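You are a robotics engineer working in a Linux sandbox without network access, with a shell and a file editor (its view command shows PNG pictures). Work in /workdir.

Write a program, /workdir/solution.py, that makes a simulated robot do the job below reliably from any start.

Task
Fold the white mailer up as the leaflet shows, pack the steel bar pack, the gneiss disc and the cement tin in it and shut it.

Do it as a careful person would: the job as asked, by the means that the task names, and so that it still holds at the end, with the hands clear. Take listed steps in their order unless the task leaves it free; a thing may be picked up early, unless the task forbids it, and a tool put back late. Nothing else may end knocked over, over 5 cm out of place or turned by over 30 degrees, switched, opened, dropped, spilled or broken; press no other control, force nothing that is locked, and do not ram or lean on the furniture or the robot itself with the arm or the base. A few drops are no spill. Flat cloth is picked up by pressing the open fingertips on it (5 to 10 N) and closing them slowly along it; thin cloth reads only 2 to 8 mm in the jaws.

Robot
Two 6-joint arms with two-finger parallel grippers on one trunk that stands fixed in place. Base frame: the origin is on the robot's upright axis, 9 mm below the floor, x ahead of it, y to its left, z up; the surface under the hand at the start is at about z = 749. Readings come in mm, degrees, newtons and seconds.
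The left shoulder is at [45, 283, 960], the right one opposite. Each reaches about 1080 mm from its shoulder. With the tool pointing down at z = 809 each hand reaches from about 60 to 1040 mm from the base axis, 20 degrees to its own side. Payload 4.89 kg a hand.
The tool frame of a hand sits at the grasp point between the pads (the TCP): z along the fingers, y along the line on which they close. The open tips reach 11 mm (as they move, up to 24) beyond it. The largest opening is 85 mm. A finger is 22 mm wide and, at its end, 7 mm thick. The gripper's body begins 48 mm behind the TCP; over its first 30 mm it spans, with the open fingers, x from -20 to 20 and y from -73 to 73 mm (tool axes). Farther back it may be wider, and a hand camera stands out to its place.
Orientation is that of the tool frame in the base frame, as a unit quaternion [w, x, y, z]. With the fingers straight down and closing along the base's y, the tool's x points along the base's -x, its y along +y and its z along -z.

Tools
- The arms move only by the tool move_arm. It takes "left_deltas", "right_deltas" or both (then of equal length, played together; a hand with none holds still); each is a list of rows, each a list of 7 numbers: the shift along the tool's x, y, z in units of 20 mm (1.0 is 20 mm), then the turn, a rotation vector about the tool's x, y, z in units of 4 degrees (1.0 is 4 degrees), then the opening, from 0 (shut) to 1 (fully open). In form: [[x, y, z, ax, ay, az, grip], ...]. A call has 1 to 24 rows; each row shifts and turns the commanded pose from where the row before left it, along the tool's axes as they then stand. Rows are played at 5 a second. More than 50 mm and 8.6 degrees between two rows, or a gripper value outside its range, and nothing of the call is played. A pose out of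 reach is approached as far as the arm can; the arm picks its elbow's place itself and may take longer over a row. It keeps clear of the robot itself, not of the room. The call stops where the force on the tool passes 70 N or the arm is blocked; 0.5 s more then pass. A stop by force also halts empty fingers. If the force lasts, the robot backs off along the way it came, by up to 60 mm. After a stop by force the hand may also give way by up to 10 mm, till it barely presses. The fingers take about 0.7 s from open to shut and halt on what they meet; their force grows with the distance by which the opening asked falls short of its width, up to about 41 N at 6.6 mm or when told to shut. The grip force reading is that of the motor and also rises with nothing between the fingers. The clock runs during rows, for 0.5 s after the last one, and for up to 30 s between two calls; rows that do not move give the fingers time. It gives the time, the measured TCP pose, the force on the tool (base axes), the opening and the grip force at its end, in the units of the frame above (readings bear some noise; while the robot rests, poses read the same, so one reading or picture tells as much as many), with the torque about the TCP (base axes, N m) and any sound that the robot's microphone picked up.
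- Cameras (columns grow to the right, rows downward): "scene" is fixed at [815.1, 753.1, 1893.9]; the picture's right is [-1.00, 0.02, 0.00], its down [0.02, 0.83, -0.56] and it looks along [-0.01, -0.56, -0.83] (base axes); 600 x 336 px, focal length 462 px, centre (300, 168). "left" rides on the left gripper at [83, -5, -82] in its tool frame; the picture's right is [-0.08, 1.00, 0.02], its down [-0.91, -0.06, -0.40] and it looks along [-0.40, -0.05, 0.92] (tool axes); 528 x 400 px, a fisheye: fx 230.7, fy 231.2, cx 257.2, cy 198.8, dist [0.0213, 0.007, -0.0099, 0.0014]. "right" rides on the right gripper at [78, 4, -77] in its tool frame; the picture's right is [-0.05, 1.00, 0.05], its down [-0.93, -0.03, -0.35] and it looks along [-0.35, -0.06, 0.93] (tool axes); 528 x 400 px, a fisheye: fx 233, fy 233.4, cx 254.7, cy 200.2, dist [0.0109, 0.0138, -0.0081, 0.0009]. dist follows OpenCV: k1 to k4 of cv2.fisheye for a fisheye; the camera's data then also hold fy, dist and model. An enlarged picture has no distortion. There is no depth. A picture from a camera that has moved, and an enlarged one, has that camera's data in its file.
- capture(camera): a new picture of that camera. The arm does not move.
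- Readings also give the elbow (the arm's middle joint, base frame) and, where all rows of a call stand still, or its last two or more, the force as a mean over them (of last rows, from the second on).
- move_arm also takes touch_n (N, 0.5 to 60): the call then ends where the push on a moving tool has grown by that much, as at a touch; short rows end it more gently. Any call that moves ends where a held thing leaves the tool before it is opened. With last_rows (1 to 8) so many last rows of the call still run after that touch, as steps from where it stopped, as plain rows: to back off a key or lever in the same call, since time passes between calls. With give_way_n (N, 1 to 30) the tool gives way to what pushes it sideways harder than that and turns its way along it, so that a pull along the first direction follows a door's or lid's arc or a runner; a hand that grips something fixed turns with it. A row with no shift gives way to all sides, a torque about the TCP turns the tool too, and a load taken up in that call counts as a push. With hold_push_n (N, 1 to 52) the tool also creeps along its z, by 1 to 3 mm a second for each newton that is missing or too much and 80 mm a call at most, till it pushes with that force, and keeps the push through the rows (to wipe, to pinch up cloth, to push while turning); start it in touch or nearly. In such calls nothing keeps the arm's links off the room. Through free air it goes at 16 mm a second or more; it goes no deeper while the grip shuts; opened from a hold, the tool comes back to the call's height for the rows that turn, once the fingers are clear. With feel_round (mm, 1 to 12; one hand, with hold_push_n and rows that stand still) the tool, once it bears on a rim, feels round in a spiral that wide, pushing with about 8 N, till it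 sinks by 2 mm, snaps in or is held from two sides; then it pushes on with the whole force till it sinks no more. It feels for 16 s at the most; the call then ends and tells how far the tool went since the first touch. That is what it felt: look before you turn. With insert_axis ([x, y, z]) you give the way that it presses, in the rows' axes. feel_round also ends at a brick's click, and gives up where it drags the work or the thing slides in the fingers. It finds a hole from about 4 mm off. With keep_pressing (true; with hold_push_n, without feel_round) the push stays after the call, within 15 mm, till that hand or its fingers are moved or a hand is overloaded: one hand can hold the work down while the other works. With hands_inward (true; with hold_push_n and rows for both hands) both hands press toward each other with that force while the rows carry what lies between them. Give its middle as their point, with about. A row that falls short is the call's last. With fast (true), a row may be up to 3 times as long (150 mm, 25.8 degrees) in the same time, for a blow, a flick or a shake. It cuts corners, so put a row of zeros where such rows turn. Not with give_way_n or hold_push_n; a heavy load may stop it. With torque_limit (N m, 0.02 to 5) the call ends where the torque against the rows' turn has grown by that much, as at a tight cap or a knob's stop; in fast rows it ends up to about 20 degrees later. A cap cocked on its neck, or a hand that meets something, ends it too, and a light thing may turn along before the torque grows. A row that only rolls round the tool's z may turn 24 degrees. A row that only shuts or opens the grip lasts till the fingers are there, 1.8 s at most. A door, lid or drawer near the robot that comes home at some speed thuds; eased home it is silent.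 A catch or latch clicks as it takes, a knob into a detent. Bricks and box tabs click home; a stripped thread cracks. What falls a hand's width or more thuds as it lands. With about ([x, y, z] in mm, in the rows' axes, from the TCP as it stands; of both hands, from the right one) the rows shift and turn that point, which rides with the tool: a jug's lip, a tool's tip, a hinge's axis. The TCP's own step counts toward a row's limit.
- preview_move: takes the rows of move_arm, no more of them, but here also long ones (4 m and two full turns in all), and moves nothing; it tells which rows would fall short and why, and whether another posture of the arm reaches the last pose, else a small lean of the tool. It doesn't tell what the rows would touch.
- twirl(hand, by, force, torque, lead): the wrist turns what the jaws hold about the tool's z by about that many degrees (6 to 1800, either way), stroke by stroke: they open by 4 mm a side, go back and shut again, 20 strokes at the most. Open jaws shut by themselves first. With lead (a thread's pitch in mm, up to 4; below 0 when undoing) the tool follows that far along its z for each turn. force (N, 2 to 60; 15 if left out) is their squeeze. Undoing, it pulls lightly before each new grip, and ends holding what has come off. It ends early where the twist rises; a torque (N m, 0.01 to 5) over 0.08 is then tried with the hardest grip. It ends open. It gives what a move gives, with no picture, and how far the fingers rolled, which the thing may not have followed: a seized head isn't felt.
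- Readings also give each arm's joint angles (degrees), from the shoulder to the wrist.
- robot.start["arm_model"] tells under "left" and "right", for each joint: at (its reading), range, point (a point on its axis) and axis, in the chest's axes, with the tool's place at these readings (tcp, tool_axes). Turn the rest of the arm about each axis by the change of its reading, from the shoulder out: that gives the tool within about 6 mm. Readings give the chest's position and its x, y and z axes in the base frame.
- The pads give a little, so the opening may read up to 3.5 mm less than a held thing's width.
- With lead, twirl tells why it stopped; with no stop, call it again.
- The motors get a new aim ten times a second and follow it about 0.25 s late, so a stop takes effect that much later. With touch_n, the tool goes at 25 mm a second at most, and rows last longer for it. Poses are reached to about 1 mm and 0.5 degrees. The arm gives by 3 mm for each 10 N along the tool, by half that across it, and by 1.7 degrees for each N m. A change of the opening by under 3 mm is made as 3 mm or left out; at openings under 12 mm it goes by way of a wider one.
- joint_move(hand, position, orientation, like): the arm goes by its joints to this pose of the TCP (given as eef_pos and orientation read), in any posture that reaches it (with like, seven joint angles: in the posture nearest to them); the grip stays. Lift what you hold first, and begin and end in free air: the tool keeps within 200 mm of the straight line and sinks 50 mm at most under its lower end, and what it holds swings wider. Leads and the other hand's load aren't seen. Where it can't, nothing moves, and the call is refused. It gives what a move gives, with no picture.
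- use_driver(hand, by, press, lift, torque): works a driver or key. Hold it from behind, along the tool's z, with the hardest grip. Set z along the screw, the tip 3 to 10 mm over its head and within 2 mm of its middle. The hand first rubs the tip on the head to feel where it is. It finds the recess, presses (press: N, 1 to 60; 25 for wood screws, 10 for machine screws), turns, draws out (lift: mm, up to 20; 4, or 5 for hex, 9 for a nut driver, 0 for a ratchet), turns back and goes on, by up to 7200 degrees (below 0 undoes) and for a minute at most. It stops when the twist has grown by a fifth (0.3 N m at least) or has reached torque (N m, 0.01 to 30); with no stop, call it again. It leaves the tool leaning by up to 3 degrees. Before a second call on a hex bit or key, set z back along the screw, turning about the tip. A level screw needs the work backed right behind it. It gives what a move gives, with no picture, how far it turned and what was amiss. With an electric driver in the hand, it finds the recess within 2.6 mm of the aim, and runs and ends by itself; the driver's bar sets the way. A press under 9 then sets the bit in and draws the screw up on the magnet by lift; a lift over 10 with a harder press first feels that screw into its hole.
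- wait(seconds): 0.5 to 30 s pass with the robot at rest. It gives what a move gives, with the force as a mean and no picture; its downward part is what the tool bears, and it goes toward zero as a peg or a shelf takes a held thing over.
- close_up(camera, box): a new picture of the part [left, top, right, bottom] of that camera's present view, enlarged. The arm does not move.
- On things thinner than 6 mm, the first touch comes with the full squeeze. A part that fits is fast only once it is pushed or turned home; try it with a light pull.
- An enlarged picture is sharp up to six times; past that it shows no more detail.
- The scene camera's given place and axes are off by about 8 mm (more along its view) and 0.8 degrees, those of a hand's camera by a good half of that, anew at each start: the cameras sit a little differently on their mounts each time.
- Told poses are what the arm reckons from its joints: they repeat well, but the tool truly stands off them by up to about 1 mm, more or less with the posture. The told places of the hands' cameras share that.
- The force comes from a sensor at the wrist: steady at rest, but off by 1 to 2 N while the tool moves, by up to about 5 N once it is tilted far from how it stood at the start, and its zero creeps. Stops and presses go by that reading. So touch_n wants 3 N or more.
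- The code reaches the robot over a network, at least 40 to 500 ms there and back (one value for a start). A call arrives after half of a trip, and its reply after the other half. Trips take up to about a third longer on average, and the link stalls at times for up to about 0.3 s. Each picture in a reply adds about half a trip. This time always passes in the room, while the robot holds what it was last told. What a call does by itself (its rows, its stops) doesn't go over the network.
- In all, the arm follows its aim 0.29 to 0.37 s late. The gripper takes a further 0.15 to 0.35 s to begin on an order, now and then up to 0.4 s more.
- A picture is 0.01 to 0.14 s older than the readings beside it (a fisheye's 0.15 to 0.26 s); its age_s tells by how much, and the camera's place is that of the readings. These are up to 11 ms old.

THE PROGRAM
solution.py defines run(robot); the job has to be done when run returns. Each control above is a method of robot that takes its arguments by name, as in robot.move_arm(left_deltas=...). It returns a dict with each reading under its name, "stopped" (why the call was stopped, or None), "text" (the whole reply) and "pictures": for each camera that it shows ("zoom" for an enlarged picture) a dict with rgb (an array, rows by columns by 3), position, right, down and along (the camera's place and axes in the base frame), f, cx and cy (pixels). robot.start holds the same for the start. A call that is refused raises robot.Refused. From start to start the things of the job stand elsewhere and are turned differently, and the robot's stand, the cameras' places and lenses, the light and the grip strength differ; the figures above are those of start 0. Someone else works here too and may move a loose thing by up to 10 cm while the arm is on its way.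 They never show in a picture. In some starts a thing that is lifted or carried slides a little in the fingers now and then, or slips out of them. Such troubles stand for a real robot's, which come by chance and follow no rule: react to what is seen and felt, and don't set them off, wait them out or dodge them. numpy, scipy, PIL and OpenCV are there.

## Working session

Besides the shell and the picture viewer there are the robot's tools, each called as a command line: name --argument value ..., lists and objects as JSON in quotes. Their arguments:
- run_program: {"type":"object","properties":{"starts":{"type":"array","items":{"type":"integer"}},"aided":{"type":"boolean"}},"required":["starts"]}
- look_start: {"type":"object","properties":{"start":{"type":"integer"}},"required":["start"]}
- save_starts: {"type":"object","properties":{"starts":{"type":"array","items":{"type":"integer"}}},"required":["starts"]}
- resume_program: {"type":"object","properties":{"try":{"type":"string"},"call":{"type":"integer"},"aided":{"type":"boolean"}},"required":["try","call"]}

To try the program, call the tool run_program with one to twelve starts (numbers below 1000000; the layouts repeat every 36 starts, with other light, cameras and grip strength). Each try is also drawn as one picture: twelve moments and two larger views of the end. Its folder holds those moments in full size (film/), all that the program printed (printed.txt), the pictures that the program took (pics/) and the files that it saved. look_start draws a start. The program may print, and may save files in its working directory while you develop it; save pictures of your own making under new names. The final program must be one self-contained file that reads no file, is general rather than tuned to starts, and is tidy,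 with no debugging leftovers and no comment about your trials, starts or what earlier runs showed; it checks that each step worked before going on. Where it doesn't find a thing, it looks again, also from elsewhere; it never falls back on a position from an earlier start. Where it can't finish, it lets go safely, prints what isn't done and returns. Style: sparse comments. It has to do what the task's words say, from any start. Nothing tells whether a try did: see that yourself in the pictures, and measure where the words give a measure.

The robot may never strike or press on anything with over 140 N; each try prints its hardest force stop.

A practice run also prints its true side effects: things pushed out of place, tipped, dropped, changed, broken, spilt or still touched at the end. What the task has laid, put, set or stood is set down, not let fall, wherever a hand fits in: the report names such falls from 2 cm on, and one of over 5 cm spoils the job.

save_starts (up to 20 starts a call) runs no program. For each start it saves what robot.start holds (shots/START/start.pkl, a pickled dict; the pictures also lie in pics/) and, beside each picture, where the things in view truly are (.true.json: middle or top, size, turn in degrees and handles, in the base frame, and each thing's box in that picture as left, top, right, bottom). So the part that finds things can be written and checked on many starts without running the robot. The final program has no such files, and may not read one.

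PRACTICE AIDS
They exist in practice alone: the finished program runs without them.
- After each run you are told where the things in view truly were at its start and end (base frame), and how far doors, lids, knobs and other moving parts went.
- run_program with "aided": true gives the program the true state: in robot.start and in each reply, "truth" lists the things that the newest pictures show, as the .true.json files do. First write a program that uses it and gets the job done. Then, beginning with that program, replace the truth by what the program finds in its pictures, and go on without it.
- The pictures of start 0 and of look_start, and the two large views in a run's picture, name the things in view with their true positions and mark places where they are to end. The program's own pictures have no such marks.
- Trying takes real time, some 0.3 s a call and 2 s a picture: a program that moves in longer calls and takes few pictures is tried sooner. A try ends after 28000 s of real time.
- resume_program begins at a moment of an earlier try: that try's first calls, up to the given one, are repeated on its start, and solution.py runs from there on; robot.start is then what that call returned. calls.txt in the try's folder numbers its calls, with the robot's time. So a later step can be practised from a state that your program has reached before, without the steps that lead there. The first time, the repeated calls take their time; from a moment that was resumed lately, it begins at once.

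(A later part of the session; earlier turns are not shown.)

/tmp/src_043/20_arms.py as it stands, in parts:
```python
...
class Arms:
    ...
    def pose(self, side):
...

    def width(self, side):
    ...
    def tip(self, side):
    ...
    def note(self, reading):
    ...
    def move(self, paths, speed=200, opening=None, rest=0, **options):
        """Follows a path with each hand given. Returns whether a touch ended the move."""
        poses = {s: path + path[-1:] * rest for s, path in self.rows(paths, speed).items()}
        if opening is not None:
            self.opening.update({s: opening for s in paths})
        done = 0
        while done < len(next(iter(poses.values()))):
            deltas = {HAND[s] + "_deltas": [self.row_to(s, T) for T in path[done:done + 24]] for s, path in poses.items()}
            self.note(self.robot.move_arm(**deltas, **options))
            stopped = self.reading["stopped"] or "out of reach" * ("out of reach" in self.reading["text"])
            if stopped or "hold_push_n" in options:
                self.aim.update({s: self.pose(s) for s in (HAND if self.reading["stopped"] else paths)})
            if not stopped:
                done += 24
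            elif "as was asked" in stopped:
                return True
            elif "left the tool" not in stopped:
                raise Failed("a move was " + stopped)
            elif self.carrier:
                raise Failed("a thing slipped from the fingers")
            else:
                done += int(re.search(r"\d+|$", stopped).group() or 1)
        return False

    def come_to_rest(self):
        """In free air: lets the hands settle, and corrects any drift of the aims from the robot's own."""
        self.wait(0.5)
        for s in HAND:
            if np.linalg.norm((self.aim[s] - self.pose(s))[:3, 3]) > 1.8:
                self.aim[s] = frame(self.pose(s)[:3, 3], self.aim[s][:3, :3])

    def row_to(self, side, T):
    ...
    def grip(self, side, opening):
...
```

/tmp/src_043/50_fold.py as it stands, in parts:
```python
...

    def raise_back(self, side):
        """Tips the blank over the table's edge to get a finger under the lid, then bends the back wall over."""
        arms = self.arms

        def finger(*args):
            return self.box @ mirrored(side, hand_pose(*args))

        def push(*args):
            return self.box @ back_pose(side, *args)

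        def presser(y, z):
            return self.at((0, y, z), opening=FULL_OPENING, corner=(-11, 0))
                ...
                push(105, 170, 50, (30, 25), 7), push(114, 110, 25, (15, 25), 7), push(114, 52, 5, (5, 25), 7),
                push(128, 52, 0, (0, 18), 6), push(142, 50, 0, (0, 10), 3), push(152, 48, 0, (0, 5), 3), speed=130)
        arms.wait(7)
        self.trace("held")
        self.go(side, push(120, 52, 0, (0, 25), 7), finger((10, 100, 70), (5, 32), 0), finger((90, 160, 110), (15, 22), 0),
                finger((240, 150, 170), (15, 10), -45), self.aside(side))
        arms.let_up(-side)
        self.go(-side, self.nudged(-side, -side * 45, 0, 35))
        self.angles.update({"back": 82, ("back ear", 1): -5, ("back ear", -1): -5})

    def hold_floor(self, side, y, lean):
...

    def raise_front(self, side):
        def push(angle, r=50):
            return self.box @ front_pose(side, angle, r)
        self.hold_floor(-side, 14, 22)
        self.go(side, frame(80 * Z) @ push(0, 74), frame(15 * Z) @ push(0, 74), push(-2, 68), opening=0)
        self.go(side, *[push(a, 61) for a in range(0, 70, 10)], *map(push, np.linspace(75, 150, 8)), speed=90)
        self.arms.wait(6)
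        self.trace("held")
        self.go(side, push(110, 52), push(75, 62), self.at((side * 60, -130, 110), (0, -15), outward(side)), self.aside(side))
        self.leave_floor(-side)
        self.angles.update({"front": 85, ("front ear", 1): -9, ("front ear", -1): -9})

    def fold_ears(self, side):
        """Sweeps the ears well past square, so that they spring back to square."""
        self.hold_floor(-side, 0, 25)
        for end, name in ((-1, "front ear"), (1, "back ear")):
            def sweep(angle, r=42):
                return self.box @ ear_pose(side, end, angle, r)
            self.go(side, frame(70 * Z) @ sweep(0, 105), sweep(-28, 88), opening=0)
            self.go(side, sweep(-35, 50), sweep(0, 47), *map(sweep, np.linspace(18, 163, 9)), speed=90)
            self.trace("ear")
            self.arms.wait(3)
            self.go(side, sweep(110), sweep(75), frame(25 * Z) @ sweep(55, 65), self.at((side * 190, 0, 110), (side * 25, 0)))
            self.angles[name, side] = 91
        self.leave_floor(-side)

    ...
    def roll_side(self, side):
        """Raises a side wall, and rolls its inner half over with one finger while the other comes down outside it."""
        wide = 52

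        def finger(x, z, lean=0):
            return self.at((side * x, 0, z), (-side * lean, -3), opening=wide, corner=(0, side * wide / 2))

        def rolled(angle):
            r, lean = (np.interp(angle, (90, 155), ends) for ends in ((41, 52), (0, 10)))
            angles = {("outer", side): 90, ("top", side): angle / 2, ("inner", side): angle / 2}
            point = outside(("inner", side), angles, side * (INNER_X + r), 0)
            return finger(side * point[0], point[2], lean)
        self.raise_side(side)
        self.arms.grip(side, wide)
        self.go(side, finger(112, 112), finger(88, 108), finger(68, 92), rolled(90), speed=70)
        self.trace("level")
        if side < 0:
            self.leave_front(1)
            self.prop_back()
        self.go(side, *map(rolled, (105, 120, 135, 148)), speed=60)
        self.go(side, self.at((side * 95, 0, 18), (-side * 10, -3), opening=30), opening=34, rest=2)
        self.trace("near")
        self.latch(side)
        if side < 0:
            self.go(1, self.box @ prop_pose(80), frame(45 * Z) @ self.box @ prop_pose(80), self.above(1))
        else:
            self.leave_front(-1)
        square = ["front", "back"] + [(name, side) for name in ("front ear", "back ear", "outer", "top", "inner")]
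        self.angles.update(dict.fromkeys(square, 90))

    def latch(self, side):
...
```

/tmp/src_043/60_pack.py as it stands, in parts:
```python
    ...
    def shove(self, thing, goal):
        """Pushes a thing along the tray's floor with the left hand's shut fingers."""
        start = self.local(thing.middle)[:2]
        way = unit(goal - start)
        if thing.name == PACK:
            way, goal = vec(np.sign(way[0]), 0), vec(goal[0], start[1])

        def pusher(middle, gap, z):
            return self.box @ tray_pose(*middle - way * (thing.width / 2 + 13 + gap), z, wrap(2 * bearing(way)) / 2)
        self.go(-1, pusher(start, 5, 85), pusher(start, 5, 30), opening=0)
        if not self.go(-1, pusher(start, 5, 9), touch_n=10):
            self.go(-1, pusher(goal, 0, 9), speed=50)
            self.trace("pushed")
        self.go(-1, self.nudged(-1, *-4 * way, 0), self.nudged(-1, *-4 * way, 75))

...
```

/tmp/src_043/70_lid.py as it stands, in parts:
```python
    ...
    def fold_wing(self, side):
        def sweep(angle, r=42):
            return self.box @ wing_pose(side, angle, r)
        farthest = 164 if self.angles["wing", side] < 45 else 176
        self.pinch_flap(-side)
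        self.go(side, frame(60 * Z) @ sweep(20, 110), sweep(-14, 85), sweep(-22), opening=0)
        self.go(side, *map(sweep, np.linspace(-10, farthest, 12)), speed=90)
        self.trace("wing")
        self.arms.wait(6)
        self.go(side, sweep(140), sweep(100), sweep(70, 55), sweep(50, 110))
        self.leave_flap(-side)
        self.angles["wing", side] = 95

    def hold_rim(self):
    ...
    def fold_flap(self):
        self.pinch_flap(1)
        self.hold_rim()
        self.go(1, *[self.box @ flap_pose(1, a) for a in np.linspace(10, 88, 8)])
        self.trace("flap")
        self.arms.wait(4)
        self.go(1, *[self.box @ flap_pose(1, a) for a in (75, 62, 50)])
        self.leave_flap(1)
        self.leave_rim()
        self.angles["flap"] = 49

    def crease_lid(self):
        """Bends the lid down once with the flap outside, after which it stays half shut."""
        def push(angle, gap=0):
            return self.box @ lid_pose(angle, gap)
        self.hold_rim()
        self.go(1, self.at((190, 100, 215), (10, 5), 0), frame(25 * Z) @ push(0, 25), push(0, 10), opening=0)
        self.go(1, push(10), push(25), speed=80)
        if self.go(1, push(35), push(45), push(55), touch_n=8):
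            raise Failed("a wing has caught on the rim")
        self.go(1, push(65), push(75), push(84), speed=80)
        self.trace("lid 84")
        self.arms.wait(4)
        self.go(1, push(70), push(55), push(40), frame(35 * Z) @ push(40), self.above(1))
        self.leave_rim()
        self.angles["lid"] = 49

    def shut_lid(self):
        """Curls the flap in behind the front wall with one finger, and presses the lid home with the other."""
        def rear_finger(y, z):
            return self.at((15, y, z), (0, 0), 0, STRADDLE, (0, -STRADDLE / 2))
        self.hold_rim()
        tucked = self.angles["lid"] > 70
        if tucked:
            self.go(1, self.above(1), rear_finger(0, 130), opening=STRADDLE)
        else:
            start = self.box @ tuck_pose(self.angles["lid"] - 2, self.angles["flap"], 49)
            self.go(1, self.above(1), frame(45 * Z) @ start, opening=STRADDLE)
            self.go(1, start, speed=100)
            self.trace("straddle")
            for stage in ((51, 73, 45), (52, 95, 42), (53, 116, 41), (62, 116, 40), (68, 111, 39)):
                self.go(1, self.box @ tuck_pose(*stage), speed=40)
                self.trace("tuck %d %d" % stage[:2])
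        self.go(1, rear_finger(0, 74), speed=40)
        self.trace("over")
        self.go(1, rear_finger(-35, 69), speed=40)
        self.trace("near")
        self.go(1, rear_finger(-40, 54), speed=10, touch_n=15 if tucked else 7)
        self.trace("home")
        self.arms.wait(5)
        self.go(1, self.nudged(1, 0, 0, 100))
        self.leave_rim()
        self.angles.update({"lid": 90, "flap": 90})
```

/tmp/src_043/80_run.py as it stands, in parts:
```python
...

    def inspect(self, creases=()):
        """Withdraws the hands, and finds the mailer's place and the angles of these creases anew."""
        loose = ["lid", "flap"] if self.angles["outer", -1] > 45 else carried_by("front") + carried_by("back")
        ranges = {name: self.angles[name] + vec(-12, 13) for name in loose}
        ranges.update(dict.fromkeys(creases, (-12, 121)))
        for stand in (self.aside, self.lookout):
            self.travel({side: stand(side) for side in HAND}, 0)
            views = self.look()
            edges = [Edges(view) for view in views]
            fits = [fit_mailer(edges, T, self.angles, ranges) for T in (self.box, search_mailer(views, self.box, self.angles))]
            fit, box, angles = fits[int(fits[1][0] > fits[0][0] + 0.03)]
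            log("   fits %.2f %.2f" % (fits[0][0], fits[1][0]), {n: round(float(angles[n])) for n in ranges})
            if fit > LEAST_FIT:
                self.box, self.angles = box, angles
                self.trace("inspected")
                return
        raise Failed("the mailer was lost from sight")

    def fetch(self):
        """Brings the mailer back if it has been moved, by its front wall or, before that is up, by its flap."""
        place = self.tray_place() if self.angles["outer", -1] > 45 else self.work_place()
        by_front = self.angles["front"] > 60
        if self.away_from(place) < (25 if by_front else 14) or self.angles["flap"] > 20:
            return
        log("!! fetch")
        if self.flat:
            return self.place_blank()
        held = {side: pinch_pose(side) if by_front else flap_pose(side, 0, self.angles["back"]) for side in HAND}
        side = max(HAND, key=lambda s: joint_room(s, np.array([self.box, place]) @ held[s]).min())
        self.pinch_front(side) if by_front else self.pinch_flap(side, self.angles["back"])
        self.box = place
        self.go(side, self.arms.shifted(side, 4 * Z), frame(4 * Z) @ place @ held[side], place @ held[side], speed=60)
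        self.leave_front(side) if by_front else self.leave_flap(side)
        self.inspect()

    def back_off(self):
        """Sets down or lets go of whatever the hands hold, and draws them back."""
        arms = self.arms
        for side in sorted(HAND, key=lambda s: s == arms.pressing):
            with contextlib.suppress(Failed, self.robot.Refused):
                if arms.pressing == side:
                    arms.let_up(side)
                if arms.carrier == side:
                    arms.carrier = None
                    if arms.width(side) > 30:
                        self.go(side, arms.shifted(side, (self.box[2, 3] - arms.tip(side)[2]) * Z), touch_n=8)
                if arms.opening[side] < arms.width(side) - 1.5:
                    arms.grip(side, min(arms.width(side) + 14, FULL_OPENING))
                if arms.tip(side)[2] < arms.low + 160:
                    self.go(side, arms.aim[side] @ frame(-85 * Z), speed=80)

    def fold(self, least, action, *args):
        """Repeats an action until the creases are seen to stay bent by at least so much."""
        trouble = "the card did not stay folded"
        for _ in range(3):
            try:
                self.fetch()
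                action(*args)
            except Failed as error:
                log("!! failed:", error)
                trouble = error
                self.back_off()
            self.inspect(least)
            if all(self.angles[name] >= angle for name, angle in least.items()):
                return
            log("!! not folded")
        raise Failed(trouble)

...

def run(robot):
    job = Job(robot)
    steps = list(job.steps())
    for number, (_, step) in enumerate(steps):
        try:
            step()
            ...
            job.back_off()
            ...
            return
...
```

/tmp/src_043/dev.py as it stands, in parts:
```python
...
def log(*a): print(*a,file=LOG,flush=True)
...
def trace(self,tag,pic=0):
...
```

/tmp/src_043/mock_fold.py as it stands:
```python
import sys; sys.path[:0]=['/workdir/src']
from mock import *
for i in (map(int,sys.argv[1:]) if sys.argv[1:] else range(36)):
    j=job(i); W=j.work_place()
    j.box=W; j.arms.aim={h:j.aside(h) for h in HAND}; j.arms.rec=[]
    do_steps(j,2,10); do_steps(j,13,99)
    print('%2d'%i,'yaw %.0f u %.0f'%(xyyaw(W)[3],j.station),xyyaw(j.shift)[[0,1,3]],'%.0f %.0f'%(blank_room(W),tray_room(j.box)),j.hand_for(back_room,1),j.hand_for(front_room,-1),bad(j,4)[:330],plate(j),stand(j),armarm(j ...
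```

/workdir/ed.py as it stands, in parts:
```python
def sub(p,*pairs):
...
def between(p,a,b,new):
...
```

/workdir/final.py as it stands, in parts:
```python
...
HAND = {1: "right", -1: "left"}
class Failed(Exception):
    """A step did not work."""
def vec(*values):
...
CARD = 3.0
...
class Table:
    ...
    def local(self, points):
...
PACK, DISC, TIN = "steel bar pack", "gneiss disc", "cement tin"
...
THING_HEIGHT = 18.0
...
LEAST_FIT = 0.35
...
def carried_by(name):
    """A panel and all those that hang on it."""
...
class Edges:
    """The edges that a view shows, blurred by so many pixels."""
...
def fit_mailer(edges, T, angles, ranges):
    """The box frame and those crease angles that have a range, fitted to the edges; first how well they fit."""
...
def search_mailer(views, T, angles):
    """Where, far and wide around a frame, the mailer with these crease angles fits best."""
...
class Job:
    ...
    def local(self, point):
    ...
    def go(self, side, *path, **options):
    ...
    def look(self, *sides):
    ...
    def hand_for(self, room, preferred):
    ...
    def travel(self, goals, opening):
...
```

```bash
cd /workdir && python3 - <<'E'
import sys; sys.path.insert(0,'/workdir')
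from ed import *
between('20_arms.py','''            self.note(self.robot.move_arm(**deltas, **options))''','''    def come_to_rest''','''            stopped = self.send(deltas, options)
            if not stopped:
                done += 24
            elif "as was asked" in stopped:
                return True
            elif "left the tool" not in stopped:
                raise Failed("a move was " + stopped)
            elif self.carrier:
                raise Failed("a thing slipped from the fingers")
            else:
                done += int(re.search(r"\\d+|$", stopped).group() or 1)
        return False

    def send(self, deltas, options):
        """Plays rows and tells why they ended early. Where the robot has reset its aims, so does this."""
        try:
            self.note(self.robot.move_arm(**{HAND[s] + "_deltas": rows for s, rows in deltas.items()}, **options))
            stopped, short = self.reading["stopped"], "out of reach" in self.reading["text"]
        except self.robot.Refused as refusal:
            stopped, short = f"refused: {refusal}", False
        missed = max(np.linalg.norm((self.aim[s] - self.pose(s))[:3, 3]) for s in deltas)
        if stopped or short or "hold_push_n" in options:
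            self.aim.update({s: self.pose(s) for s in (HAND if stopped else deltas)})
        return stopped or ("out of reach" if short and missed > 9 else None)

''')
sub('20_arms.py',('''deltas = {HAND[s] + "_deltas": [self.row_to(s, T)''','''deltas = {s: [self.row_to(s, T)'''))
sub('50_fold.py',
('''        self.angles.update({"back": 82, ("back ear", 1): -5, ("back ear", -1): -5})\n''',''),
('''        self.angles.update({"front": 85, ("front ear", 1): -9, ("front ear", -1): -9})\n''',''),
('''        for end, name in ((-1, "front ear"), (1, "back ear")):''','''        for end in (-1, 1):'''),
('''            self.angles[name, side] = 91\n''',''),
('''        square = ["front", "back"] + [(name, side) for name in ("front ear", "back ear", "outer", "top", "inner")]
        self.angles.update(dict.fromkeys(square, 90))
''',''),
('''    def raise_back(self, side):''','''    def raise_back(self):'''),
('''over."""
        arms = self.arms
''','''over."""
        arms, side = self.arms, self.hand_for(back_room, 1)
'''),
('''    def raise_front(self, side):
''','''    def raise_front(self):
        side = self.hand_for(front_room, -1)

'''))
sub('70_lid.py',
('''        self.angles["wing", side] = 95\n''',''),('''        self.angles["flap"] = 49\n''',''),('''        self.angles["lid"] = 49\n''',''),
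('''        self.angles.update({"lid": 90, "flap": 90})\n''',''))
between('80_run.py','    def inspect(','    def fetch(','''    def inspect(self, creases=(), shapes=None):
        """Withdraws the hands, and finds the mailer's place and these creases' angles, starting from the likeliest shape."""
        for stand in (self.aside, self.lookout):
            self.travel({side: stand(side) for side in HAND}, 0)
            views = self.look()
            edges, fits = [Edges(view) for view in views], []
            for shape in shapes or [self.angles]:
                loose = ["lid", "flap"] if shape["inner", -1] > 45 else carried_by("front") + carried_by("back")
                ranges = {name: shape[name] + vec(-12, 13) for name in loose} | dict.fromkeys(creases, (-12, 121))
                near, far = (fit_mailer(edges, T, shape, ranges) for T in (self.box, search_mailer(views, self.box, shape)))
                fits.append(far if far[0] > near[0] + 0.03 else near)
                log("   fits %.2f %.2f" % (near[0], far[0]), {n: round(float(fits[-1][2][n])) for n in ranges})
            fit, box, angles = max(fits, key=lambda found: found[0])
            if fit > LEAST_FIT:
                self.box, self.angles = box, angles
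                self.trace("inspected")
                return
        raise Failed("the mailer was lost from sight")

''')
between('80_run.py','    def fold(','def run(','''    def fold(self, action, creases, least, usual, others=()):
        """Repeats an action until the creases are seen to stay bent. The others reach the usual angle along with them."""
        trouble = "the card did not stay folded"
        for _ in range(3):
            shapes = [self.angles | dict.fromkeys([*creases, *others], usual)]
            try:
                self.fetch()
                action()
            except Failed as error:
                log("!! failed:", error)
                trouble = error
                shapes.append(self.angles)
                self.back_off()
            self.inspect(creases, shapes)
            if all(self.angles[name] >= least for name in creases):
                return
            log("!! not folded")
        raise Failed(trouble)

    def steps(self):
        def fold(*args):
            return partial(self.fold, *args)
        yield "finding the mailer and the things", self.survey
        yield "laying the blank at the table's edge", self.place_blank
        yield "raising the back wall", fold(self.raise_back, ["back"], 70, 82)
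        yield "raising the front wall", fold(self.raise_front, ["front"], 70, 85)
        for s in (-1, 1):
            yield f"folding the {HAND[s]} ears in", fold(partial(self.fold_ears, s), [("front ear", s), ("back ear", s)], 78, 91)
        for s in (-1, 1):
            square = ["front", "back"] + [(name, s) for name in ("front ear", "back ear", "top", "inner")]
            yield f"rolling the {HAND[s]} wall over", fold(partial(self.roll_side, s), [("outer", s)], 82, 90, square)
            yield "pressing its tabs home", partial(self.tamp, *{s, -1})
        for name in (PACK, DISC, TIN):
            yield f"packing the {name}", partial(self.pack, name)
        for s in HAND:
            yield f"folding the {HAND[s]} wing", fold(partial(self.fold_wing, s), [("wing", s)], 89, 95)
        yield "folding the flap", fold(self.fold_flap, ["flap"], 38, 49)
        yield "creasing the lid", fold(self.crease_lid, ["lid"], 38, 49)
        yield "shutting the lid", fold(self.shut_lid, ["lid"], 86, 90, ["flap"])


''')
sub('80_run.py',('with contextlib.suppress(Failed, self.robot.Refused):','with contextlib.suppress(Failed):'),
('''                    if arms.width(side) > 30:''','''                    if arms.grip(side, 0) > 30:'''))
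sub('60_pack.py',('''        self.go(-1, pusher(start, 5, 85), pusher(start, 5, 30), opening=0)
        if not self.go(-1, pusher(start, 5, 9), touch_n=10):
            self.go(-1, pusher(goal, 0, 9), speed=50)
            self.trace("pushed")
''','''        self.go(-1, pusher(start, 3, 85), pusher(start, 3, 30), opening=0)
        touched = self.go(-1, pusher(start, 3, 9), touch_n=8)
        self.trace("down")
        # In a narrow gap only the slim ends of the fingers get in.
        height = self.local(self.arms.tip(-1))[2] + 1.5 if touched else 9
        if height < CARD + THING_HEIGHT - 2:
            self.go(-1, pusher(start, 3, height), pusher(goal, 0, height), speed=50)
            self.trace("pushed")
'''))
E
python3 --version; ./build.sh && python3 src/mock_fold.py 1 && python3 src/mock_plan.py 1 29
```

```text
Python 3.13.15
 1 yaw -135 u -605 [ 0. 27. 15.] 22 18 1 -1    
1 Rtin/0[-482  367] Ldisc/15[-913  171] <wi,wi 8> | Rpack/15[-186  196] Ldisc/15[-960   60] Rtin/15[-240  360] 0s ##     
29 Lpack/0[-241  298] Ltin/0[-363  274] <wi,wi 28> | Lpack/15[-240  480] Ldisc/15[-862  328] Rtin/15[-120  480] 0s ##   put_in:1625l/stand 18  
```

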